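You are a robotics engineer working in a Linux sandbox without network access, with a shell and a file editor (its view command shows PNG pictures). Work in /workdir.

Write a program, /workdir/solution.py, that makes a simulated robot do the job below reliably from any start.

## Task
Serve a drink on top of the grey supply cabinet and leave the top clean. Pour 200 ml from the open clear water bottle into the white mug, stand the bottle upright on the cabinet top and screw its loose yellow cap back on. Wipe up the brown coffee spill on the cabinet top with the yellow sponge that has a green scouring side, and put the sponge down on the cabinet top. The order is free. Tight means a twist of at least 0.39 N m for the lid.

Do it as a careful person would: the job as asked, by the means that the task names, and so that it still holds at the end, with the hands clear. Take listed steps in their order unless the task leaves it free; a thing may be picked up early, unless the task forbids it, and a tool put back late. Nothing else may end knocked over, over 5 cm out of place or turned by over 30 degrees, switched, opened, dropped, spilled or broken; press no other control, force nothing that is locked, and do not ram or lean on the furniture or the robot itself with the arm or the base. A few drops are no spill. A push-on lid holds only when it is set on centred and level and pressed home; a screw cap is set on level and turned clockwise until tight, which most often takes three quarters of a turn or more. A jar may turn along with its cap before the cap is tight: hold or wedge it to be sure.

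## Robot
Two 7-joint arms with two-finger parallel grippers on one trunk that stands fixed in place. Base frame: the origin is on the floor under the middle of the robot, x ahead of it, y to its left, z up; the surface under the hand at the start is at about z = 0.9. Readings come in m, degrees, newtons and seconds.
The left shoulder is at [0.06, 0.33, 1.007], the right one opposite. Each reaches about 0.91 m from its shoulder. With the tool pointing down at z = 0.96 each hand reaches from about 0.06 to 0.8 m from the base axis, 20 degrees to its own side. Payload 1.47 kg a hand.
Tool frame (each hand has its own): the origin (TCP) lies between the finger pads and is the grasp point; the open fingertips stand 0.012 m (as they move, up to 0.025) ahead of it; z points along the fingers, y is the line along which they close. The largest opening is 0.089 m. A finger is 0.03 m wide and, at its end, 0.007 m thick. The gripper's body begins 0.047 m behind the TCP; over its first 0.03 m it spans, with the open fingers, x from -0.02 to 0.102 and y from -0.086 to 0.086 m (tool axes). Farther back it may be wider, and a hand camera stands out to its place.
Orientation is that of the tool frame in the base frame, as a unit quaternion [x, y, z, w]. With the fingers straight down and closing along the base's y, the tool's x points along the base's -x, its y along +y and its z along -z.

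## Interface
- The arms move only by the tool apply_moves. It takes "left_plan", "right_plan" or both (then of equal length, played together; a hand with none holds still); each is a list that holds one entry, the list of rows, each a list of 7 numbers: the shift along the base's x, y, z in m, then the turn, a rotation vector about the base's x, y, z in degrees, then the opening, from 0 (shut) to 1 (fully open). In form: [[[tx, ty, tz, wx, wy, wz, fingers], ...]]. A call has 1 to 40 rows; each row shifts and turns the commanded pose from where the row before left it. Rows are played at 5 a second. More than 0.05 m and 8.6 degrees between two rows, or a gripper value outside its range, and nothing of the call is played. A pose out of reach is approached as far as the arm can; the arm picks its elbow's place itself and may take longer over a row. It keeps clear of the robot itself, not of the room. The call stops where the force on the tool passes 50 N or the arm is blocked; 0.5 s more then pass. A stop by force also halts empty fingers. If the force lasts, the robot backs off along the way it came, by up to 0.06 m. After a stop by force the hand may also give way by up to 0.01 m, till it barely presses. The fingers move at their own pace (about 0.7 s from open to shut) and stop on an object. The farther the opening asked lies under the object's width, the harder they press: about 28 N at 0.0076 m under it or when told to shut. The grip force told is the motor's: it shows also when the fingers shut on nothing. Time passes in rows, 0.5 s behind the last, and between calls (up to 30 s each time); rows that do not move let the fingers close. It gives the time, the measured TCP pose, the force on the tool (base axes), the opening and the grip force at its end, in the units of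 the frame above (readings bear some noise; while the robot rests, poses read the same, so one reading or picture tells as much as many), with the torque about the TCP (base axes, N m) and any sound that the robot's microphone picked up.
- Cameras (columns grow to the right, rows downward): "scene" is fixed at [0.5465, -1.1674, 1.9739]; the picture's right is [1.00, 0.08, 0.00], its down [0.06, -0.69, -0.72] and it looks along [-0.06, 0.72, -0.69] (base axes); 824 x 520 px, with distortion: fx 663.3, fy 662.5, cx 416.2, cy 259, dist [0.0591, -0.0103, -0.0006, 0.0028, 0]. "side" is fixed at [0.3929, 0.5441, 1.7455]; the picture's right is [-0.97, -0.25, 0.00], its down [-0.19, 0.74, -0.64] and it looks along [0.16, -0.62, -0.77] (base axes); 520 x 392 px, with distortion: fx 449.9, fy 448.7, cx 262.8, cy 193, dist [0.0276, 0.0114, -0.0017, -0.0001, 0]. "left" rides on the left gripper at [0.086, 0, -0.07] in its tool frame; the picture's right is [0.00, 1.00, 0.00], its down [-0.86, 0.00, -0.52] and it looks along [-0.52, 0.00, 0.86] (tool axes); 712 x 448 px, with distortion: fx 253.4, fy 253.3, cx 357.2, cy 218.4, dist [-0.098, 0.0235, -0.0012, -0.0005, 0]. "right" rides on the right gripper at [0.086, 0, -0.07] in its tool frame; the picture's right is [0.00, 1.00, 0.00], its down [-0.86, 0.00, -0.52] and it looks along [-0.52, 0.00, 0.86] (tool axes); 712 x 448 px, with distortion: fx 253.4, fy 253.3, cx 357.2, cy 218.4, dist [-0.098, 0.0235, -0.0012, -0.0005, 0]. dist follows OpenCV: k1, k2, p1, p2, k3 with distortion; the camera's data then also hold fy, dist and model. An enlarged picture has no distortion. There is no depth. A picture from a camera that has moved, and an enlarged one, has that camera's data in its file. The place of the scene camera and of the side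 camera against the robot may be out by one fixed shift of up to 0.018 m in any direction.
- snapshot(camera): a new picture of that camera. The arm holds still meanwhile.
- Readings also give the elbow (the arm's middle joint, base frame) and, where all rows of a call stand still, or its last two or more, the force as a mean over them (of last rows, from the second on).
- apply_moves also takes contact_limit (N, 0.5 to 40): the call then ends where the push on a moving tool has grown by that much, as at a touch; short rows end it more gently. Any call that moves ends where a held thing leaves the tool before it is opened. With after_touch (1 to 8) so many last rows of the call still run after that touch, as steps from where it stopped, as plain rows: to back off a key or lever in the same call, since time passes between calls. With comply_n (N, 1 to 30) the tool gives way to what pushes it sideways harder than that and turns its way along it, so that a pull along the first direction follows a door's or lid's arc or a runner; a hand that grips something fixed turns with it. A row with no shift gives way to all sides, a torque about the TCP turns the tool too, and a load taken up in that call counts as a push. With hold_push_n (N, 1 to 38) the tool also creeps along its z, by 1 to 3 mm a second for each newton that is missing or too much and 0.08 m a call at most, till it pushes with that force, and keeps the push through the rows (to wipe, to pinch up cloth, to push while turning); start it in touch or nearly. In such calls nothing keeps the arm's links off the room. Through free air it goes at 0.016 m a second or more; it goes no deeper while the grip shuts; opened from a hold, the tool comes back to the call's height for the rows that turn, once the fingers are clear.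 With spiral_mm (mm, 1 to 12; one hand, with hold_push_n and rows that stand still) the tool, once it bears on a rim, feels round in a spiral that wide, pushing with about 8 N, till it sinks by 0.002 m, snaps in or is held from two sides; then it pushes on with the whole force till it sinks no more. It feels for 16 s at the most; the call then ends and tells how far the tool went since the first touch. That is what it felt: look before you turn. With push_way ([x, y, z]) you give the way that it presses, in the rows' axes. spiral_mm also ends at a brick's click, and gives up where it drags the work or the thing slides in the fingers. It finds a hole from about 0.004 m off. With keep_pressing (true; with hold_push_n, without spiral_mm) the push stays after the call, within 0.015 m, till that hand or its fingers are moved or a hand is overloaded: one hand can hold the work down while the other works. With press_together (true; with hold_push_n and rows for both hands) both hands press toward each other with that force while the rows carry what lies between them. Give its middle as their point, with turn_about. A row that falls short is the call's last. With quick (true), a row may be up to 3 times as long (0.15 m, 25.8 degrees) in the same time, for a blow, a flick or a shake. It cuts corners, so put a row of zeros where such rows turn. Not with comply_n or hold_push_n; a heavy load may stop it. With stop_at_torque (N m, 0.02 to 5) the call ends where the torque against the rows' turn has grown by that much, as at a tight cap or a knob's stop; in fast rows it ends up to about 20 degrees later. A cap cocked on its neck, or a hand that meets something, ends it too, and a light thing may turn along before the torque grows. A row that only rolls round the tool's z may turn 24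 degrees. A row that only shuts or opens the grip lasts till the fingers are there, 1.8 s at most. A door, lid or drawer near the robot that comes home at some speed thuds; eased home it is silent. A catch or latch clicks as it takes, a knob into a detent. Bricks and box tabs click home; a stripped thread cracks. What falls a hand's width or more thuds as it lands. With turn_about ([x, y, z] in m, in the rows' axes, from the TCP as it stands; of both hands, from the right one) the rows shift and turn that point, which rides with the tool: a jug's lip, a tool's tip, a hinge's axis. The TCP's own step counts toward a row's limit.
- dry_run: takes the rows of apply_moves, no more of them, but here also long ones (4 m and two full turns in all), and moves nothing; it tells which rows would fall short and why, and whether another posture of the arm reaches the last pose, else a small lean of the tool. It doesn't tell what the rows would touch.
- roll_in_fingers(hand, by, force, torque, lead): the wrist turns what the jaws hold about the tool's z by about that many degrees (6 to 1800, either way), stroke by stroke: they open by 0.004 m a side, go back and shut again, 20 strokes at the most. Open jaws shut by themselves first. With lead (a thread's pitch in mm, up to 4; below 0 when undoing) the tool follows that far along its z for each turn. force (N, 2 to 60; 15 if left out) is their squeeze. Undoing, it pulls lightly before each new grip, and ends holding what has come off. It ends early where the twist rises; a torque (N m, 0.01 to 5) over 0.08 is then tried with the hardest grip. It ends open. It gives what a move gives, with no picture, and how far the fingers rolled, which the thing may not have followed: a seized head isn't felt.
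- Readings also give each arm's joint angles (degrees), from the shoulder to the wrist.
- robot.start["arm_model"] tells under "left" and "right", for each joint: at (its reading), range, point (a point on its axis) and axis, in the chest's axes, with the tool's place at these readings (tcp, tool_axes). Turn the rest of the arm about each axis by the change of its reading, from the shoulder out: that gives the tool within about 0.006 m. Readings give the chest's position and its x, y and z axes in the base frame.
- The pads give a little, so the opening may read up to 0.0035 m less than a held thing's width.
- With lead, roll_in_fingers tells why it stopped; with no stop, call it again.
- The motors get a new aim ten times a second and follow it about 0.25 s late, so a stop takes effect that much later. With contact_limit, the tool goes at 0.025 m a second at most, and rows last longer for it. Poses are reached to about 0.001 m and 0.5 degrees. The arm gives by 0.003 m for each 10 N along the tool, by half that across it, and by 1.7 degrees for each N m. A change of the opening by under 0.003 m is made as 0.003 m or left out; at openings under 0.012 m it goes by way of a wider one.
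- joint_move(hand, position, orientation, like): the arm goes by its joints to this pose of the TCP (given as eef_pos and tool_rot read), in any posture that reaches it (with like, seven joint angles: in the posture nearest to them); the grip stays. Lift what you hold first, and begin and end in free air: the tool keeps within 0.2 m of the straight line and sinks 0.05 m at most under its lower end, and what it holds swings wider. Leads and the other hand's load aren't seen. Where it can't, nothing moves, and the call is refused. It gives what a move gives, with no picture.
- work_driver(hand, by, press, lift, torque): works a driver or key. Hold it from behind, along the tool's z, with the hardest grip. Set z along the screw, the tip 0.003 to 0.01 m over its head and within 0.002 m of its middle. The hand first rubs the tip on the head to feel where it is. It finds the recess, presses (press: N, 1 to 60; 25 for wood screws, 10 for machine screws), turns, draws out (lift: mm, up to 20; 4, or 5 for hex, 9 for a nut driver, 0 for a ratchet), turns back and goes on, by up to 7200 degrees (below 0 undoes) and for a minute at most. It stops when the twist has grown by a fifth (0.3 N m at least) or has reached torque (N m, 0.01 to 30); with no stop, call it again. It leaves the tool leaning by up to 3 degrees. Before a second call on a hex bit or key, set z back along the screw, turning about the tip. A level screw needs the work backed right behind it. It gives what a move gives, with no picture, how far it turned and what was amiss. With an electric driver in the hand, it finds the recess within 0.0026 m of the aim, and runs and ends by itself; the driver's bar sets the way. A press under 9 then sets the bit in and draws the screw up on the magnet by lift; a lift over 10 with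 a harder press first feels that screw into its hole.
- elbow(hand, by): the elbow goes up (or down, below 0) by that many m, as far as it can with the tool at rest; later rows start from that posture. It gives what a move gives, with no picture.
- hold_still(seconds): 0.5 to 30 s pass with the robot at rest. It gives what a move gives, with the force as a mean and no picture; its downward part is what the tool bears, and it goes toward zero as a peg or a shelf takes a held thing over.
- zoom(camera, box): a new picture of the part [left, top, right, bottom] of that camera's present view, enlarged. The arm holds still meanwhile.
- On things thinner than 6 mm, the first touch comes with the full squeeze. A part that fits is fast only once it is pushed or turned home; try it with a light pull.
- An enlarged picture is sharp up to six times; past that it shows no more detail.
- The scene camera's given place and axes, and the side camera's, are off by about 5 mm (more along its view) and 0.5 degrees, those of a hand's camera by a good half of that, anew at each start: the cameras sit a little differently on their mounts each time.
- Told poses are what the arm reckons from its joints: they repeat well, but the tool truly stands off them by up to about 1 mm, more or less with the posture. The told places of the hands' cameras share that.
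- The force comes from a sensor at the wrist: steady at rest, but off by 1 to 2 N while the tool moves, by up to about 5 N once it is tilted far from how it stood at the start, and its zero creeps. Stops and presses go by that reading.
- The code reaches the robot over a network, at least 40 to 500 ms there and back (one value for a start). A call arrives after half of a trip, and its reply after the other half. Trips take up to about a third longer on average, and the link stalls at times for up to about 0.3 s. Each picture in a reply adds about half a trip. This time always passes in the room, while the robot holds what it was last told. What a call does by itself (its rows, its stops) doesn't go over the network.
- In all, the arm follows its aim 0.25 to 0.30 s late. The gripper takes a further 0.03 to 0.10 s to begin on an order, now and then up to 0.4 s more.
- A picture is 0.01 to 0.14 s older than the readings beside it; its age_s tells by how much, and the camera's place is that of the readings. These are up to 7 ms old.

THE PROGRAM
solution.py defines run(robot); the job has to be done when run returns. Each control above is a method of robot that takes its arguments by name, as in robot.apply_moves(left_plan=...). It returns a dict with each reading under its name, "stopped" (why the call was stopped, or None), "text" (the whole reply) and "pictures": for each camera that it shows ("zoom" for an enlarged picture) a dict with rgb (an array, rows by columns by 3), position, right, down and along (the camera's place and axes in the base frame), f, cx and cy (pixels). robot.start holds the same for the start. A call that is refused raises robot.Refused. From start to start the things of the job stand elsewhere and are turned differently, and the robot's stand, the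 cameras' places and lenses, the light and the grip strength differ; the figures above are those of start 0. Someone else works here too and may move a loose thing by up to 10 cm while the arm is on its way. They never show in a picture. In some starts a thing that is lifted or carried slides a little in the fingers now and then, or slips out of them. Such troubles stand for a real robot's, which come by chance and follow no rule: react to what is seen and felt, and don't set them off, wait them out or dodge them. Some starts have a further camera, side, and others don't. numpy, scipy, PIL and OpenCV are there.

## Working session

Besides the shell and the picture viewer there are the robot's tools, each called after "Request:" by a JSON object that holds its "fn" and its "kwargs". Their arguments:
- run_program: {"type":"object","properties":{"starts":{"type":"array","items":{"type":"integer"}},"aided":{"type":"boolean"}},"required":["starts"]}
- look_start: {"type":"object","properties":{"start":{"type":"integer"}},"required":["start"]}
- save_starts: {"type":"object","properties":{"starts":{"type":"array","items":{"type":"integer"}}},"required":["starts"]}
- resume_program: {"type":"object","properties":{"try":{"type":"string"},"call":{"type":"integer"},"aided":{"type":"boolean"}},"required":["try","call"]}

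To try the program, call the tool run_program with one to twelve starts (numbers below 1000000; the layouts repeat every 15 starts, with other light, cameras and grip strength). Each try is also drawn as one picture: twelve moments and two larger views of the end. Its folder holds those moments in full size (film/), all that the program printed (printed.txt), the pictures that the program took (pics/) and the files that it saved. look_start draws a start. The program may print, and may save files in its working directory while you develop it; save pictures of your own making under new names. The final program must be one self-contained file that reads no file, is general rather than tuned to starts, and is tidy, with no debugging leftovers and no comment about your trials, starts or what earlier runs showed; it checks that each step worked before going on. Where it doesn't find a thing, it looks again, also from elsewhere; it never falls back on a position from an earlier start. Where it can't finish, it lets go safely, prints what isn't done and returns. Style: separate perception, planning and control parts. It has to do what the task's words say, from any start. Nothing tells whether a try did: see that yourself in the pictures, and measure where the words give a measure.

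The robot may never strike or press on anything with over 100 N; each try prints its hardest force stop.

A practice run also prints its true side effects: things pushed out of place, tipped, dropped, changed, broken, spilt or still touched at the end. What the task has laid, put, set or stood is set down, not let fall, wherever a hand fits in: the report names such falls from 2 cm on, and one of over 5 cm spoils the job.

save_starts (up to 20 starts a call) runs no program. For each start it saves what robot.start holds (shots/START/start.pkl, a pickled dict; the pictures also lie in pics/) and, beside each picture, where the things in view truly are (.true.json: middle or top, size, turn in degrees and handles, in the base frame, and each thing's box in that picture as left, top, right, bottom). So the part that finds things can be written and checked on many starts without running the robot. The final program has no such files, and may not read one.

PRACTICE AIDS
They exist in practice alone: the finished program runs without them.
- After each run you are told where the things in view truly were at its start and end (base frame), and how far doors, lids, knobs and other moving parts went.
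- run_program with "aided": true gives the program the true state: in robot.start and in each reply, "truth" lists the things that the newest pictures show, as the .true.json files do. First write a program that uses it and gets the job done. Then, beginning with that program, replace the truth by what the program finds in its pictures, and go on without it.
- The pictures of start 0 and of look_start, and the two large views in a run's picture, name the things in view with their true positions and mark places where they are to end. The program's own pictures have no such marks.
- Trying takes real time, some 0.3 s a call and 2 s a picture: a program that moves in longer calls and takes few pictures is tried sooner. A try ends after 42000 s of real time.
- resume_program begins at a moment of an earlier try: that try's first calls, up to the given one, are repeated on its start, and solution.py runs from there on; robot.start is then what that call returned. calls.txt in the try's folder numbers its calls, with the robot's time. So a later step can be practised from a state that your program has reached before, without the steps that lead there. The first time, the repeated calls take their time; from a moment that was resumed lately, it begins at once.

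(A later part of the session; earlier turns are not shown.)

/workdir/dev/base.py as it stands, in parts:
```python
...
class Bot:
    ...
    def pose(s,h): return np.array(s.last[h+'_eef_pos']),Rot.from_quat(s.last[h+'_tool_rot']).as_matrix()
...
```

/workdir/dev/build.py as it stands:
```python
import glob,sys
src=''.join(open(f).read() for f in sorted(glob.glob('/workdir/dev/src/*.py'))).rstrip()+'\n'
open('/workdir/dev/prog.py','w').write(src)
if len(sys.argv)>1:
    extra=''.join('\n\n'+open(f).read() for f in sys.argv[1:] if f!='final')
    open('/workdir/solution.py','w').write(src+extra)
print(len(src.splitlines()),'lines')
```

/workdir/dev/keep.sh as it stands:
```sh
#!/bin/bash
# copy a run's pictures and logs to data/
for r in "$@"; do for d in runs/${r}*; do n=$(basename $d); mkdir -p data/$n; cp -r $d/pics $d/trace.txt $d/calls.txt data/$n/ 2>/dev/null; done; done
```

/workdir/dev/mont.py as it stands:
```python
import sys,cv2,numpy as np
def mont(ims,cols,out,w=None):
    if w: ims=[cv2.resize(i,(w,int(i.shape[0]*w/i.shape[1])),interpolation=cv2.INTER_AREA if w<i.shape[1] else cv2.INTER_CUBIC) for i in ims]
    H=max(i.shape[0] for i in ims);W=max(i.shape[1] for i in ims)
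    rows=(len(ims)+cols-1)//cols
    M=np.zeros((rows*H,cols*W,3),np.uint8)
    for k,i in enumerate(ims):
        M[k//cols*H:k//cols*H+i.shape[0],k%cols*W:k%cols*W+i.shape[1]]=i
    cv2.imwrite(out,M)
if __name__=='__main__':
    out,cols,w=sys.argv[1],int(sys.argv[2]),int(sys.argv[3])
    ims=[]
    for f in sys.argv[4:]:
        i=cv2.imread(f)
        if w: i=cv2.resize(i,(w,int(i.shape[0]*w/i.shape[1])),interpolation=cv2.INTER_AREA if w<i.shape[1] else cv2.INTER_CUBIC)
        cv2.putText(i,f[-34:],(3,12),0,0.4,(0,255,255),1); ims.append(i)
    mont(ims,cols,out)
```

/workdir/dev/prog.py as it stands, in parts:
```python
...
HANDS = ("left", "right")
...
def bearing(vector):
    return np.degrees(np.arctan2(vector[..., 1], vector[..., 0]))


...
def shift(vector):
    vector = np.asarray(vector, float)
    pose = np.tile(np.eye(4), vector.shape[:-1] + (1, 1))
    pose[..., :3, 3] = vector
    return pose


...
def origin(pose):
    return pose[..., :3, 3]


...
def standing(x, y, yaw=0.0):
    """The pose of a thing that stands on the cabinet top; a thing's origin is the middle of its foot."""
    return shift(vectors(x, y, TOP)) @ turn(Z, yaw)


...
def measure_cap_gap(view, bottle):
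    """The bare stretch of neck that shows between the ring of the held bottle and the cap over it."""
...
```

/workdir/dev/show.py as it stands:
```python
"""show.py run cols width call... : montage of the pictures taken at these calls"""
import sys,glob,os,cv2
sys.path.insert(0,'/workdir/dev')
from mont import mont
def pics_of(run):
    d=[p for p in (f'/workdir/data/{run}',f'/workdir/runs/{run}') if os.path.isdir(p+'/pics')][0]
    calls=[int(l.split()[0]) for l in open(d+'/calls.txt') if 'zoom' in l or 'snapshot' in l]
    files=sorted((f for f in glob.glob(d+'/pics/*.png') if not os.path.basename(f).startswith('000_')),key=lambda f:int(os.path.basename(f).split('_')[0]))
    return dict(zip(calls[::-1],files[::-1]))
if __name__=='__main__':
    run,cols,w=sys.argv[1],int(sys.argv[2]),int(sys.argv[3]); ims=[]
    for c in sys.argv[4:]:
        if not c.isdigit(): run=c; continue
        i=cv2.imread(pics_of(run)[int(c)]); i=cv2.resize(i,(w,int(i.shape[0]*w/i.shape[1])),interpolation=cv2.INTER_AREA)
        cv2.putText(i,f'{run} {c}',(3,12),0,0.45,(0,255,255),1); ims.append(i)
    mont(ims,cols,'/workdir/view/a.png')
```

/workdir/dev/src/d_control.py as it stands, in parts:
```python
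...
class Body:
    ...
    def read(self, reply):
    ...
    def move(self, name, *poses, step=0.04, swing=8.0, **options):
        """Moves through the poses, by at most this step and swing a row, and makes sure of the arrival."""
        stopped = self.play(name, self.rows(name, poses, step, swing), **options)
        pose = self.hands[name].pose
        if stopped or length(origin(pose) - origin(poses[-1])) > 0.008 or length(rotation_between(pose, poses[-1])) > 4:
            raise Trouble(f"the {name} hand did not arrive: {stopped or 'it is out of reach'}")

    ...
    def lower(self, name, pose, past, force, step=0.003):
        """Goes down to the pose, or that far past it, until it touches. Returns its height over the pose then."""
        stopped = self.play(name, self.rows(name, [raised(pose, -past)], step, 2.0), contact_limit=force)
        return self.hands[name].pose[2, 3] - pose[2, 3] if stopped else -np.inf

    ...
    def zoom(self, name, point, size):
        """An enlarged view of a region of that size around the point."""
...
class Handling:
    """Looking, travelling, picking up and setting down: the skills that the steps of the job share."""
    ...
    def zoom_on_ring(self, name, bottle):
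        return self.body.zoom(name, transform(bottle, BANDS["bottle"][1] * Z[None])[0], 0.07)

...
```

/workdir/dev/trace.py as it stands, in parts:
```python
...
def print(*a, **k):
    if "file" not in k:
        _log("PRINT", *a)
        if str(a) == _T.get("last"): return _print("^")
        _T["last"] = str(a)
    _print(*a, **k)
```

Request:
{"fn": "run_program", "kwargs": {"starts": [60,63,64,66,69,70,71,73,75,77], "aided": true}}

```text
start 60: the program ran to its end; ended at 392 s after 232 calls; force stops 0; side effects: none; picture: runs/032_start60/film.png
truly, at the start (base frame, m): water bottle middle [0.696, -0.046, 1.006], turned 36.0 degrees; mug middle [0.527, 0.111, 0.947], turned 98.0 degrees; supply cabinet top top [0.523, -0.18, 0.9], turned -90.0 degrees; sponge middle [0.397, 0.094, 0.916]; lid middle [0.43, -0.12, 0.906], turned 90.0 degrees; spray bottle trigger middle [0.62, 0.147, 1.125], turned to -0.0 degrees (shut 0.0, open 20.0); spray bottle middle [0.62, 0.11, 1.035], turned -90.0 degrees; dust cloth middle [0.519, -0.349, 0.903], its own corners [[0.674, -0.508, 0.903], [0.677, -0.205, 0.903], [0.373, -0.197, 0.904], [0.371, -0.499, 0.904]], 100% lying open
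truly, at the end (base frame, m): water bottle middle [0.447, 0.014, 1.006], turned 84.0 degrees; mug middle [0.527, 0.111, 0.947], turned 98.0 degrees; supply cabinet top top [0.523, -0.18, 0.9], turned -90.0 degrees; sponge middle [0.381, 0.106, 0.916]; lid middle [0.447, 0.014, 1.11], turned 52.0 degrees; spray bottle trigger middle [0.62, 0.147, 1.125], turned to -0.0 degrees (shut 0.0, open 20.0); dust cloth middle [0.519, -0.349, 0.903], its own corners [[0.674, -0.508, 0.903], [0.677, -0.205, 0.903], [0.373, -0.197, 0.904], [0.371, -0.499, 0.904]], 100% lying open
truly, parts that move: spray bottle trigger turns from 0 (shut) to 20 (open) degrees: -0 at the start, -0 to -0 on the way, -0 at the end
pour: level 201 weighed 162 total 425->389 61s grip 15.1
checked 201
miss [ 0.5 -0.1]
miss [-0.6  1.1]
miss [-0.8 -0.8]
roll (220.0, 0.5655)
gap 1.7
The job is done.

start 63: the program ran to its end; ended at 438 s after 346 calls; force stops 0; side effects: none; picture: runs/032_start63/film.png
truly, at the start (base frame, m): water bottle middle [0.559, -0.098, 1.006], turned -87.0 degrees; mug middle [0.711, -0.028, 0.947], turned 79.0 degrees; supply cabinet top top [0.573, -0.18, 0.9], turned -90.0 degrees; sponge middle [0.449, 0.095, 0.916]; spray bottle trigger middle [0.67, 0.147, 1.125], turned to -0.0 degrees (shut 0.0, open 20.0); spray bottle middle [0.67, 0.11, 1.035], turned -90.0 degrees; lid middle [0.48, -0.12, 0.906], turned 90.0 degrees
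truly, at the end (base frame, m): water bottle middle [0.395, 0.001, 1.006], turned -80.0 degrees; mug middle [0.711, -0.028, 0.947], turned 79.0 degrees; supply cabinet top top [0.573, -0.18, 0.9], turned -90.0 degrees; sponge middle [0.447, 0.11, 0.916]; lid middle [0.395, 0.001, 1.11], turned 65.0 degrees; spray bottle trigger middle [0.67, 0.147, 1.125], turned to -0.0 degrees (shut 0.0, open 20.0)
truly, parts that move: spray bottle trigger turns from 0 (shut) to 20 (open) degrees: -0 at the start, -0 to -0 on the way, -0 at the end
pour: level 200 weighed 202 total 380->354 64s grip 16.5
checked 202
miss [ 0.2 -0.6]
miss [-0.5  0.3]
miss [1.9 1. ]
miss [-2.3 -1.3]
roll (218.0, 0.5655)
gap 1.8
The job is done.

start 64: the program ran to its end; ended at 1135 s after 574 calls; force stops 0; side effects: water bottle/cap on the floor; water bottle/cap was dropped, not set down; picture: runs/032_start64/film.png
truly, at the start (base frame, m): water bottle middle [0.556, -0.09, 1.006], turned -102.0 degrees; mug middle [0.737, -0.064, 0.947], turned 7.0 degrees; supply cabinet top top [0.573, -0.18, 0.9], turned -90.0 degrees; sponge middle [0.449, 0.124, 0.916]; spray bottle trigger middle [0.67, 0.147, 1.125], turned to -0.0 degrees (shut 0.0, open 20.0); spray bottle middle [0.67, 0.11, 1.035], turned -90.0 degrees; lid middle [0.48, -0.12, 0.906], turned 90.0 degrees
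truly, at the end (base frame, m): water bottle middle [0.391, -0.014, 1.006], turned -127.0 degrees; mug middle [0.737, -0.064, 0.947], turned 7.0 degrees; supply cabinet top top [0.573, -0.18, 0.9], turned -90.0 degrees; sponge middle [0.432, 0.106, 0.916]; spray bottle trigger middle [0.67, 0.147, 1.125], turned to -0.0 degrees (shut 0.0, open 20.0)
truly, parts that move: spray bottle trigger turns from 0 (shut) to 20 (open) degrees: -0 at the start, -0 to -0 on the way, -0 at the end
pour: level 198 weighed 197 total 327->310 51s grip 16.2
checked 197
roll (1.0, 0.0)
roll (0.0, 0.0)
gap 7.1
Trouble in screwing the cap on: the cap is not tight on the neck.
roll (273.0, 0.54)
gap 6.8
Trouble in screwing the cap on: the cap is not tight on the neck.
roll (720.0, 0.0)
roll (475.0, 0.5655)
gap 6.6
Trouble in screwing the cap on: the cap is not tight on the neck.
roll (119.0, 0.44)
roll (680.0, 0.35)
gap 6.9
Trouble in screwing the cap on: the cap is not tight on the neck.
roll (183.0, 0.5655)
gap 7.0
Trouble in screwing the cap on: the cap is not tight on the neck.
Trouble in screwing the cap on: the right hand did not get hold of the bottle.
^
^
Not done: screwing the cap on.

start 66: the program ran to its end; ended at 398 s after 254 calls; force stops 0; side effects: none; picture: runs/032_start66/film.png
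truly, at the start (base frame, m): water bottle middle [0.513, -0.129, 1.006], turned 38.0 degrees; mug middle [0.682, -0.044, 0.947], turned -95.0 degrees; supply cabinet top top [0.523, -0.18, 0.9], turned -90.0 degrees; sponge middle [0.4, 0.11, 0.916]; spray bottle trigger middle [0.62, 0.147, 1.125], turned to -0.0 degrees (shut 0.0, open 20.0); spray bottle middle [0.62, 0.11, 1.035], turned -90.0 degrees; lid middle [0.43, -0.12, 0.906], turned 90.0 degrees; dust cloth middle [0.519, -0.349, 0.903], its own corners [[0.674, -0.508, 0.903], [0.677, -0.205, 0.903], [0.373, -0.197, 0.904], [0.371, -0.499, 0.904]], 100% lying open
truly, at the end (base frame, m): water bottle middle [0.349, -0.014, 1.006], turned 55.0 degrees; mug middle [0.682, -0.044, 0.947], turned -95.0 degrees; supply cabinet top top [0.523, -0.18, 0.9], turned -90.0 degrees; sponge middle [0.399, 0.111, 0.916]; lid middle [0.349, -0.014, 1.11], turned 61.0 degrees; spray bottle trigger middle [0.62, 0.147, 1.125], turned to -0.0 degrees (shut 0.0, open 20.0); dust cloth middle [0.519, -0.349, 0.903], its own corners [[0.674, -0.508, 0.903], [0.677, -0.205, 0.903], [0.373, -0.197, 0.904], [0.371, -0.499, 0.904]], 100% lying open
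truly, parts that move: spray bottle trigger turns from 0 (shut) to 20 (open) degrees: -0 at the start, -0 to -0 on the way, -0 at the end
pour: level 203 weighed 217 total 383->375 52s grip 14.6
checked 203
miss [-0.  -0.1]
roll (219.0, 0.5655)
gap 1.8
The job is done.

start 69: the program ran to its end; ended at 350 s after 276 calls; force stops 0; side effects: none; picture: runs/032_start69/film.png
truly, at the start (base frame, m): water bottle middle [0.634, -0.135, 1.006], turned -112.0 degrees; mug middle [0.58, 0.038, 0.947], turned 90.0 degrees; supply cabinet top top [0.573, -0.18, 0.9], turned -90.0 degrees; sponge middle [0.45, 0.11, 0.916]; spray bottle trigger middle [0.67, 0.147, 1.125], turned to -0.0 degrees (shut 0.0, open 20.0); spray bottle middle [0.67, 0.11, 1.035], turned -90.0 degrees; lid middle [0.48, -0.12, 0.906], turned 90.0 degrees
truly, at the end (base frame, m): water bottle middle [0.398, 0.0, 1.006], turned -79.0 degrees; mug middle [0.58, 0.038, 0.947], turned 90.0 degrees; supply cabinet top top [0.573, -0.18, 0.9], turned -90.0 degrees; sponge middle [0.432, 0.108, 0.916]; lid middle [0.398, 0.0, 1.11], turned 68.0 degrees; spray bottle trigger middle [0.67, 0.147, 1.125], turned to -0.0 degrees (shut 0.0, open 20.0)
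truly, parts that move: spray bottle trigger turns from 0 (shut) to 20 (open) degrees: -0 at the start, -0 to -0 on the way, -0 at the end
pour: level 196 weighed 175 total 395->333 52s grip 15.0
checked 195
miss [-0.3  0.1]
miss [ 1.4 -0.7]
roll (220.0, 0.5655)
gap 1.7
The job is done.

start 70: the program ran to its end; ended at 326 s after 231 calls; force stops 0; side effects: none; picture: runs/032_start70/film.png
truly, at the start (base frame, m): water bottle middle [0.698, -0.164, 1.006], turned -178.0 degrees; mug middle [0.52, 0.087, 0.947], turned 92.0 degrees; supply cabinet top top [0.523, -0.23, 0.9], turned -90.0 degrees; sponge middle [0.4, 0.06, 0.916]; spray bottle trigger middle [0.62, 0.097, 1.125], turned to -0.0 degrees (shut 0.0, open 20.0); spray bottle middle [0.62, 0.06, 1.035], turned -90.0 degrees; lid middle [0.43, -0.17, 0.906], turned 90.0 degrees
truly, at the end (base frame, m): water bottle middle [0.344, -0.05, 1.006], turned -81.0 degrees; mug middle [0.52, 0.087, 0.947], turned 92.0 degrees; supply cabinet top top [0.523, -0.23, 0.9], turned -90.0 degrees; sponge middle [0.383, 0.061, 0.916]; lid middle [0.344, -0.05, 1.11], turned 54.0 degrees; spray bottle trigger middle [0.62, 0.097, 1.125], turned to -0.0 degrees (shut 0.0, open 20.0); dust cloth middle [0.519, -0.399, 0.903], its own corners [[0.674, -0.558, 0.903], [0.677, -0.255, 0.903], [0.373, -0.247, 0.904], [0.371, -0.549, 0.904]], 100% lying open
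truly, parts that move: spray bottle trigger turns from 0 (shut) to 20 (open) degrees: -0 at the start, -0 to -0 on the way, -0 at the end
pour: level 200 weighed 202 total 317->300 50s grip 16.7
checked 203
roll (272.0, 0.5655)
gap 1.8
The job is done.

start 71: the program ran to its end; ended at 501 s after 400 calls; force stops 0; side effects: none; picture: runs/032_start71/film.png
truly, at the start (base frame, m): water bottle middle [0.503, -0.09, 1.006], turned 70.0 degrees; mug middle [0.6, 0.035, 0.947], turned 161.0 degrees; supply cabinet top top [0.523, -0.13, 0.9], turned -90.0 degrees; sponge middle [0.4, 0.16, 0.916]; spray bottle trigger middle [0.62, 0.197, 1.125], turned to -0.0 degrees (shut 0.0, open 20.0); spray bottle middle [0.62, 0.16, 1.035], turned -90.0 degrees; lid middle [0.43, -0.07, 0.906], turned 90.0 degrees; dust cloth middle [0.519, -0.299, 0.903], its own corners [[0.674, -0.458, 0.903], [0.677, -0.155, 0.903], [0.373, -0.147, 0.904], [0.371, -0.449, 0.904]], 100% lying open
truly, at the end (base frame, m): water bottle middle [0.345, 0.035, 1.006], turned 78.0 degrees; mug middle [0.6, 0.035, 0.947], turned 161.0 degrees; supply cabinet top top [0.523, -0.13, 0.9], turned -90.0 degrees; sponge middle [0.379, 0.151, 0.916]; lid middle [0.345, 0.035, 1.11], turned -86.0 degrees; spray bottle trigger middle [0.62, 0.197, 1.125], turned to -0.0 degrees (shut 0.0, open 20.0); dust cloth middle [0.519, -0.299, 0.903], its own corners [[0.674, -0.458, 0.903], [0.677, -0.155, 0.903], [0.373, -0.147, 0.904], [0.371, -0.449, 0.904]], 100% lying open
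truly, parts that move: spray bottle trigger turns from 0 (shut) to 20 (open) degrees: -0 at the start, -0 to -0 on the way, -0 at the end
Trouble in pouring 200 ml: the bottle has slid too far in the fingers.
pour: level 196 weighed 191 total 411->395 49s grip 13.7
checked 196
Trouble in screwing the cap on: the cap has slid in the fingers.
roll (217.0, 0.5655)
gap 1.8
The job is done.

start 73: the program ran to its end; ended at 461 s after 254 calls; force stops 0; side effects: none; picture: runs/032_start73/film.png
truly, at the start (base frame, m): water bottle middle [0.556, -0.106, 1.006], turned -115.0 degrees; mug middle [0.53, 0.038, 0.947], turned 90.0 degrees; supply cabinet top top [0.523, -0.18, 0.9], turned -90.0 degrees; sponge middle [0.412, 0.122, 0.916]; spray bottle trigger middle [0.62, 0.147, 1.125], turned to -0.0 degrees (shut 0.0, open 20.0); spray bottle middle [0.62, 0.11, 1.035], turned -90.0 degrees; lid middle [0.43, -0.12, 0.906], turned 90.0 degrees; dust cloth middle [0.519, -0.349, 0.903], its own corners [[0.674, -0.508, 0.903], [0.677, -0.205, 0.903], [0.373, -0.197, 0.904], [0.371, -0.499, 0.904]], 100% lying open
truly, at the end (base frame, m): water bottle middle [0.345, 0.001, 1.006], turned -105.0 degrees; mug middle [0.53, 0.038, 0.947], turned 90.0 degrees; supply cabinet top top [0.523, -0.18, 0.9], turned -90.0 degrees; sponge middle [0.382, 0.11, 0.916]; lid middle [0.345, 0.001, 1.11], turned 59.0 degrees; spray bottle trigger middle [0.62, 0.147, 1.125], turned to -0.0 degrees (shut 0.0, open 20.0); dust cloth middle [0.519, -0.349, 0.903], its own corners [[0.674, -0.508, 0.903], [0.677, -0.205, 0.903], [0.373, -0.197, 0.904], [0.371, -0.499, 0.904]], 100% lying open
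truly, parts that move: spray bottle trigger turns from 0 (shut) to 20 (open) degrees: -0 at the start, -0 to -0 on the way, -0 at the end
pour: level 210 weighed 239 total 349->356 60s grip 12.6
checked 208
roll (220.0, 0.5655)
gap 1.6
The job is done.

start 75: the program ran to its end; ended at 366 s after 220 calls; force stops 0; side effects: none; picture: runs/032_start75/film.png
truly, at the start (base frame, m): water bottle middle [0.696, -0.046, 1.006], turned 36.0 degrees; mug middle [0.527, 0.111, 0.947], turned 98.0 degrees; supply cabinet top top [0.523, -0.18, 0.9], turned -90.0 degrees; sponge middle [0.397, 0.094, 0.916]; spray bottle trigger middle [0.62, 0.147, 1.125], turned to -0.0 degrees (shut 0.0, open 20.0); lid middle [0.43, -0.12, 0.906], turned 90.0 degrees; spray bottle middle [0.62, 0.11, 1.035], turned -90.0 degrees
truly, at the end (base frame, m): water bottle middle [0.452, 0.014, 1.006], turned 95.0 degrees; mug middle [0.527, 0.111, 0.947], turned 98.0 degrees; supply cabinet top top [0.523, -0.18, 0.9], turned -90.0 degrees; sponge middle [0.369, 0.094, 0.916]; lid middle [0.452, 0.014, 1.11], turned 56.0 degrees; spray bottle trigger middle [0.62, 0.147, 1.125], turned to -0.0 degrees (shut 0.0, open 20.0); dust cloth middle [0.519, -0.349, 0.903], its own corners [[0.674, -0.508, 0.903], [0.677, -0.205, 0.903], [0.373, -0.197, 0.904], [0.371, -0.499, 0.904]], 100% lying open
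truly, parts that move: spray bottle trigger turns from 0 (shut) to 20 (open) degrees: -0 at the start, -0 to -0 on the way, -0 at the end
pour: level 199 weighed 194 total 323->307 53s grip 17.7
checked 199
miss [ 0.3 -0.3]
roll (220.0, 0.5655)
gap 1.7
The job is done.

start 77: the program ran to its end; ended at 346 s after 273 calls; force stops 0; side effects: none; picture: runs/032_start77/film.png
truly, at the start (base frame, m): water bottle middle [0.691, -0.049, 1.006], turned 106.0 degrees; mug middle [0.576, -0.058, 0.947], turned 93.0 degrees; supply cabinet top top [0.523, -0.18, 0.9], turned -90.0 degrees; sponge middle [0.388, 0.1, 0.916]; spray bottle trigger middle [0.62, 0.147, 1.125], turned to -0.0 degrees (shut 0.0, open 20.0); lid middle [0.43, -0.12, 0.906], turned 90.0 degrees; spray bottle middle [0.62, 0.11, 1.035], turned -90.0 degrees; dust cloth middle [0.519, -0.349, 0.903], its own corners [[0.675, -0.507, 0.903], [0.677, -0.205, 0.903], [0.373, -0.197, 0.904], [0.371, -0.499, 0.904]], 100% lying open
truly, at the end (base frame, m): water bottle middle [0.425, 0.018, 1.006], turned 120.0 degrees; mug middle [0.576, -0.058, 0.947], turned 93.0 degrees; supply cabinet top top [0.523, -0.18, 0.9], turned -90.0 degrees; sponge middle [0.381, 0.11, 0.916]; lid middle [0.425, 0.018, 1.11], turned 83.0 degrees; spray bottle trigger middle [0.62, 0.147, 1.125], turned to -0.0 degrees (shut 0.0, open 20.0); dust cloth middle [0.519, -0.349, 0.903], its own corners [[0.675, -0.507, 0.903], [0.677, -0.205, 0.903], [0.373, -0.197, 0.904], [0.371, -0.499, 0.904]], 100% lying open
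truly, parts that move: spray bottle trigger turns from 0 (shut) to 20 (open) degrees: -0 at the start, -0 to -0 on the way, -0 at the end
pour: level 199 weighed 224 total 332->316 48s grip 16.3
checked 199
miss [ 0.4 -0.9]
roll (221.0, 0.5655)
gap 1.7
The job is done.
```

```bash
cd /workdir; dev/keep.sh 032; cp dev/prog.py keep/v7_prog.py; awk '/> grasp left cap/{f=1} f' data/032_start64/trace.txt | head -105 | cut -c1-260 | grep -v "make_sure\|> start_on"; grep -n roll_in data/032_start64/calls.txt | head -3 | cut -c1-400
```

```text
[228 307s] > grasp left cap
[230 308s]      l [0.3748 0.0161 1.217 ] [ 33   1  13  74   0 105  60] w0.0537/0 [-0.8  0.3  0.1]  
[231 310s]      l [ 0.4735 -0.0641  1.1687] [ 38  32  13  39  -7 110  61] w0.0537/0 [ 0.  -0.2 -0.4]  
[232 312s]      l [ 0.4772 -0.1241  0.9966] [38 30 13 72 -7 79 66] w0.0537/0 [ 0.1 -0.1 -0.2]  
[232 312s] < start_on [ 0.4767 -0.1235  0.9275]{opening:0.6000}
[234 312s] > refine left cap _
[234 312s] > sight_from_above left cap [ 0.4767 -0.1235  0.9   ]
[235 312s] < sight_from_above [ 0.4796 -0.1199  0.9   ]
[235 312s] < refine [ 0.4796 -0.1199  0.9   ]
[236 315s]      l [ 0.4789 -0.1198  0.9948] [38 30 13 73 -7 78 66] w0.0537/0 [-0.7  0.7 -0.2]  
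[237 319s]      l [ 0.4798 -0.1197  0.9273] [37 31 13 82 -7 68 66] w0.0537/0 [-0.2 -0.2  0.1]  
[238 321s]      l [ 0.48   -0.1196  0.9266] [37 31 13 82 -7 68 66] w0.0312/27 [-0.2  0.   0.2]  
[240 322s] TRUTH lid [ 0.48  -0.12   0.947] 0
[240 322s]      l [ 0.4798 -0.1193  0.9669] [38 30 13 77 -6 74 66] w0.0312/27 [-0.1 -0.2 -0.2]  
[242 325s] TRUTH lid [ 0.405 -0.081  1.148] 0
[242 325s]      l [ 0.4051 -0.0806  1.1649] [ 35  19  20  61  -6 101  26] w0.0312/27 [ 0.3 -0.1 -0.5]  
[243 327s] TRUTH lid [ 0.399 -0.008  1.168] 1
[243 327s]      l [ 0.3992 -0.0078  1.185 ] [ 26   6  21  74  -2 101 -15] w0.0312/27 [-0.2  0.1 -0.3]  
[244 329s] TRUTH lid [ 0.397 -0.005  1.17 ] 1
[244 329s]      l [ 0.3965 -0.0045  1.1871] [ 24   5  23  75  -2 100 -58] w0.0312/27 [-0.2  0.1  0.2]  
[244 329s] < start_on [ 0.3968 -0.0041  1.1855]{}
[244 329s] > grasp right bottle
[246 333s]      r [ 0.3887 -0.104   1.0139] [  47  -16  -49  154   86   77 -143] w0.0887/0 [ 0.7 -0.6  0.6]  
[246 333s] < start_on [ 0.3968 -0.0041  1.014 ]{opening:1.0000}
[248 333s] > refine right bottle _
[248 333s] > sight_from_side right
[249 333s] < sight_from_side [ 0.3968 -0.0041  0.9   ]
[249 333s] < refine [ 0.3968 -0.0041  0.9   ]
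[250 336s]      r [ 0.3876 -0.1039  1.0144] [  47  -17  -49  154   86   77 -143] w0.0887/0 [ 0.8 -0.3  0.6]  
[251 341s]      r [ 0.3965 -0.0034  1.0141] [  56   -9  -38  150  106   72 -146] w0.0887/0 [ 0.6 -0.2  0.7]  
[251 341s] > sight_from_side right 0.0220
[252 341s] < sight_from_side [ 0.3968 -0.0041  0.9   ]
[252 341s] > weigh right
[253 344s] < weigh -60.1427
[254 346s]      r [ 0.3967 -0.0039  1.0142] [  56   -9  -38  150  106   72 -146] w0.0597/8 [ 0.6 -0.3  0.6]  
[255 348s]      r [ 0.3965 -0.0042  1.0142] [  56   -9  -38  150  106   72 -146] w0.0573/15 [ 0.6 -0.4  0.5]  
[256 348s] > set_cap_on left right
[256 348s] > follow_slip left
[257 348s] < follow_slip 0.0021,0.0000
[257 348s] > rim_pose left right 0.0000
[257 348s] > sight_from_above left bottle [ 0.3965 -0.0041  0.9   ] 0.0120
[258 348s] < sight_from_above [ 0.3963 -0.0039  0.9   ]
[258 348s] < rim_pose [ 0.3956 -0.0062  1.1405]
[259 350s] TRUTH lid [ 0.396 -0.006  1.132] 0
[259 350s]      l [ 0.3963 -0.0058  1.1487] [ 23   2  22  85  -1  93 -59] w0.0312/26 [ 0.  -0.2  0. ]  
[260 352s] TRUTH lid [ 0.395 -0.007  1.127] 1
[260 352s]      l [ 0.3958 -0.0067  1.1436] [ 23   2  22  86   0  93 -59] w0.0312/27 [ 0.4 -0.2  0. ]  
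[260 352s] > lower left [ 0.3956 -0.0062  1.1405] 0.0120 3
[261 354s] TRUTH lid [ 0.395 -0.007  1.12 ] 1
[261 354s]      l [ 0.3956 -0.0064  1.1364] [ 23   2  22  87   0  91 -60] w0.0312/26 [-0.2 -0.5  0.4] stopped in row 8 (left hand): the force on the tool changed by as much as was asked; the commanded pose now lies on the row's line, as far along as the tool g
[261 354s] < lower -0.0041
[262 355s] TRUTH lid [ 0.289 -0.171  0.833] 137
[262 355s]      l [ 0.3956 -0.0064  1.1363] [ 23   2  22  87   0  91 -60] w0.0405/0 [-0.1 -0.4  0.1]  
[262 355s] > screw_tight left right
[262 355s] > roll left 720
[263 371s]      l [ 0.3952 -0.0061  1.1383] [ 23   1  22  87   0  92 -63] w0.0000/22 [0.  0.  0.4] the grip shut on nothing 
[263 371s] < roll 1.0000,0.0000
[263 371s] PRINT roll (1.0, 0.0)
[263 371s] > roll left 720
[264 373s]      l [ 0.3952 -0.0061  1.1383] [ 23   1  22  87   0  92 -63] w0.0000/22 [0.  0.  0.4] the jaws are shut, and hold nothing 
[264 373s] < roll 0.0000,0.0000
[264 373s] PRINT roll (0.0, 0.0)
[265 374s]      l [ 0.3952 -0.0062  1.1385] [ 23   1  22  87   0  92 -63] w0.0528/0 [ 0.  -0.1  0.4]  
[266 376s]      l [ 0.3948 -0.0058  1.1832] [ 24   4  23  76  -2 100 -62] w0.0528/0 [ 0.  -0.1  0.1]  
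[267 376s] PRINT gap 7.1
[267 376s] ! screw_tight the cap is not tight on the neck
[267 376s] ! close_bottle the cap is not tight on the neck
[267 376s] PRINT Trouble in screwing the cap on: the cap is not tight on the neck.
[267 376s] > free_hands
[267 376s] > let_go right
[268 378s]      r [ 0.3965 -0.0041  1.0141] [  56   -9  -38  150  106   72 -146] w0.0887/0 [0.7 0.2 0.4]  
[269 380s]      r [ 0.389  -0.0931  1.014 ] [  46  -16  -45  155   89   77 -144] w0.0887/0 [0.7 0.3 0. ]  
[271 384s]      r [ 0.2994 -0.3395  1.28  ] [  49  -34  -23   88  -15  123 -159] w0.0887/0 [0.8 0.3 0. ]  
[271 384s] < start_on [ 0.3  -0.34  1.28]{}
[273 386s]      l [0.3128 0.0833 1.2152] [ 22 -18  16  93   5 104 -88] w0.0528/0 [-0.2  0.2  0.4]  
[274 388s]      l [0.2704 0.2758 1.2614] [  29  -35   -6   96   -4  119 -141] w0.0528/0 [-0.3 -0.3  0.3]  
[275 389s]      l [0.2999 0.3397 1.2801] [  35  -32  -18   88  -10  122 -166] w0.0528/0 [0.1 0.  0.2]  
[275 389s] < start_on [0.3  0.34 1.28]{}
[276 391s]      l [0.3002 0.3401 1.2799] [  35  -32  -18   88  -11  122 -166] w0.0887/0 [ 0.3 -0.2  0. ]  
[276 391s] > close_bottle
[276 391s] > survey bottle
[278 393s]      l [0.3496 0.1808 1.28  ] [  38  -14   -8   78   -2  117 -150] w0.0887/0 [0.1 0.  0.2]  
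[278 393s] < start_on [0.35 0.18 1.28]{}
[280 395s]      r [ 0.3507 -0.1795  1.2799] [  52  -15  -18   77   -5  117 -147] w0.0887/0 [0.8 0.1 0.2]  
[280 395s] < start_on [ 0.35 -0.18  1.28]{}
[282 395s] < survey {mug:[ 0.7111 -0.068   0.9   ], bottle:[ 0.3954 -0.0074  0.9   ], sponge:[0.4288 0.1014 0.9   ], sprayer:[0.6586 0.1064 0.9   ]}
[284 399s]      r [ 0.3001 -0.3394  1.2797] [  48  -34  -22   88  -15  123 -159] w0.0887/0 [ 0.7  0.  -0.1]  
[284 399s] < start_on [ 0.3  -0.34  1.28]{}
[284 399s] > calibrate_over_neck left
[286 401s]      l [ 0.395  -0.0079  1.1852] [  43    5    2   75    0  100 -120] w0.0887/0 [-0.1 -0.4 -0.1]  
[286 401s] < start_on [ 0.3954 -0.0074  1.1855]{}
[286 401s] > sight_from_above left bottle [ 0.3954 -0.0074  0.9   ]
263:263 370.7 s roll_in_fingers
264:264 372.9 s roll_in_fingers
310:310 489.8 s roll_in_fingers
```

```bash
cd /workdir; for d in data/03*; do awk '/> set_cap_on/{f=1} /screw_tight/{f=0} f&&/< lower/{printf "%.1f ",$5*1000} f&&/< follow_slip/{printf "(%s) ",substr($5,1,6)} /! set_cap_on/{f=0}' $d/trace.txt; echo -n "| "; done; echo; for s in 031_start52 032_start71; do awk '/> grasp left cap/{f=1} /set_cap_on/{if(f)exit} f' data/$s/trace.txt | grep -A1 "TRUTH lid" | cut -c1-50; done
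cat > dev/e5.py <<'E'
def run(robot):
    robot.start["pictures"] = {n: robot.snapshot(camera=n)["pictures"][n] for n in HANDS}
    h = Handling(robot); b = h.body; L = b.hands["left"]; b.openings["left"] = 0.0
    R = b.hands["right"]; bottle = standing(*origin(R.pose)[:2], bearing(R.pose[:3, 0] + R.pose[:3, 2]))
    top = L.pose.copy()
    for d in ([0, 0, 0], [0.0005, 0.0025, 0], [0.0005, 0.0015, 0], [0.001, 0.0035, 0], [0.003, 0.003, 0], [0, 0.006, 0]):
        aim = shift(d) @ top
        b.move("left", aim, step=0.002)
        z = b.lower("left", aim, 0.018, 3, step=0.0015)
        print(d, round(L.pose[2, 3] - 1.1405, 4), round(measure_cap_gap(h.zoom_on_ring("right", bottle), bottle), 4))
        b.move("left", aim, step=0.002)
E
cd dev; python build.py e5.py
```

```text
(0.0000) -5.4 | (0.0000) -0.3 -0.1 -6.6 | (0.0000) -6.7 | (0.0000) -6.1 | (0.0000) -0.8 -7.2 | (0.0019) -3.0 -9.3 | (0.0000) -6.3 | (0.0006) -6.1 | (0.0005) -6.8 | (0.0014) -1.8 -1.7 -1.9 -1.9 -8.1 | (0.0000) 0.7 -5.8 | (0.0000) -5.9 | (0.0030) (0.0000) -6.2 | (0.0000) -5.6 | (0.0000) -5.8 | (0.0000) -6.2 | | (0.0000) -0.0 -0.2 -6.5 | (0.0000) -0.3 -0.2 -6.8 | (0.0000) -0.2 -0.0 -0.1 -6.5 | (0.0008) -1.4 -1.5 -1.4 -1.5 -7.8 | (0.0021) -4.1 | (0.0017) -2.1 -8.4 | (0.0000) 0.7 0.7 -5.7 | (0.0005) -5.8 | (inf,0.) (0.0000) -6.1 | (0.0000) -7.1 | (0.0000) 0.3 -4.9 | (0.0000) -0.7 -7.2 | 
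[194 251s] TRUTH lid [ 0.43  -0.121  0.947] 0
[194 251s]      l [ 0.4304 -0.1215  0.9683] [43 23
--
[196 254s] TRUTH lid [ 0.328 -0.118  1.116] 0
[196 254s]      l [ 0.3277 -0.1182  1.1377] [45 12
[197 257s] TRUTH lid [0.351 0.002 1.191] 0
[197 257s]      l [0.351  0.0021 1.2082] [ 34  -1 
[198 259s] TRUTH lid [ 0.352 -0.001  1.169] 1
[198 259s]      l [ 0.3523 -0.0005  1.1863] [ 34  
[276 325s] TRUTH lid [ 0.43  -0.07   0.948] 1
[276 325s]      l [ 0.4296 -0.0711  0.9674] [30 16
--
[278 328s] TRUTH lid [0.416 0.014 1.176] 1
[278 328s]      l [0.4158 0.0136 1.1953] [ 24   7 
[279 329s] TRUTH lid [0.34  0.05  1.211] 2
[279 329s]      l [0.3399 0.0497 1.227 ] [ 23  -8 
[280 331s] TRUTH lid [0.345 0.033 1.17 ] 2
[280 331s]      l [0.3453 0.0329 1.1856] [ 26  -9 
1797 lines
```

Request:
{"fn": "resume_program", "kwargs": {"try": "032_start64", "call": 260}}

```text
start 64: the program ran to its end; ended at 385 s after 26 calls; force stops 0; side effects: water bottle is still touched; water bottle/cap is still touched; picture: runs/033_start64/film.png
truly, at the start (base frame, m): water bottle middle [0.556, -0.09, 1.006], turned -102.0 degrees; mug middle [0.737, -0.064, 0.947], turned 7.0 degrees; supply cabinet top top [0.573, -0.18, 0.9], turned -90.0 degrees; sponge middle [0.449, 0.124, 0.916]; spray bottle trigger middle [0.67, 0.147, 1.125], turned to -0.0 degrees (shut 0.0, open 20.0); spray bottle middle [0.67, 0.11, 1.035], turned -90.0 degrees; lid middle [0.48, -0.12, 0.906], turned 90.0 degrees
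truly, at the end (base frame, m): water bottle middle [0.396, -0.004, 1.007], turned -94.0 degrees; mug middle [0.737, -0.064, 0.947], turned 7.0 degrees; supply cabinet top top [0.573, -0.18, 0.9], turned -90.0 degrees; sponge middle [0.432, 0.106, 0.916]; lid middle [0.395, -0.001, 1.127], turned -28.0 degrees; spray bottle middle [0.67, 0.11, 1.035], turned -90.0 degrees; spray bottle trigger middle [0.67, 0.147, 1.125], turned to -0.0 degrees (shut 0.0, open 20.0); dust cloth middle [0.569, -0.349, 0.903], its own corners [[0.725, -0.507, 0.903], [0.727, -0.205, 0.903], [0.423, -0.197, 0.904], [0.421, -0.499, 0.904]], 100% lying open
truly, parts that move: spray bottle trigger turns from 0 (shut) to 20 (open) degrees: -0 at the start, -0 to -0 on the way, -0 at the end
[0, 0, 0] -0.004 0.0072
[0.0005, 0.0025, 0] -0.004 0.0071
[0.0005, 0.0015, 0] -0.0042 0.0072
[0.001, 0.0035, 0] -0.0106 0.0046
[0.003, 0.003, 0] -0.0042 0.0071
[0, 0.006, 0] -0.0041 0.0071
```

```bash
cd /workdir; dev/keep.sh 033; ls data/033_start64/pics | head -30; cd dev; python - <<'E'
import cv2,glob
from mont import mont
from show import pics_of
f=sorted(glob.glob('/workdir/data/033_start64/pics/*zoom.png'))
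print(f)
ims=[cv2.imread(p) for p in (f[0],f[3],f[5])] if f else []
import re
t=open('/workdir/data/032_start71/trace.txt').read()
c=int(re.search(r'\[(\d+) \S+ < follow_slip inf',t)[1]); ims.append(cv2.imread(pics_of('032_start71')[c]))
ims=[cv2.resize(i,(520,327),interpolation=cv2.INTER_AREA) for i in ims]
mont(ims,2,'/workdir/view/a.png')
E
```

```text
298_left.json
298_left.png
299_right.json
299_right.png
302_zoom.json
302_zoom.png
306_zoom.json
306_zoom.png
311_zoom.json
311_zoom.png
315_zoom.json
315_zoom.png
319_zoom.json
319_zoom.png
323_zoom.json
323_zoom.png
['/workdir/data/033_start64/pics/302_zoom.png', '/workdir/data/033_start64/pics/306_zoom.png', '/workdir/data/033_start64/pics/311_zoom.png', '/workdir/data/033_start64/pics/315_zoom.png', '/workdir/data/033_start64/pics/319_zoom.png', '/workdir/data/033_start64/pics/323_zoom.png']
```

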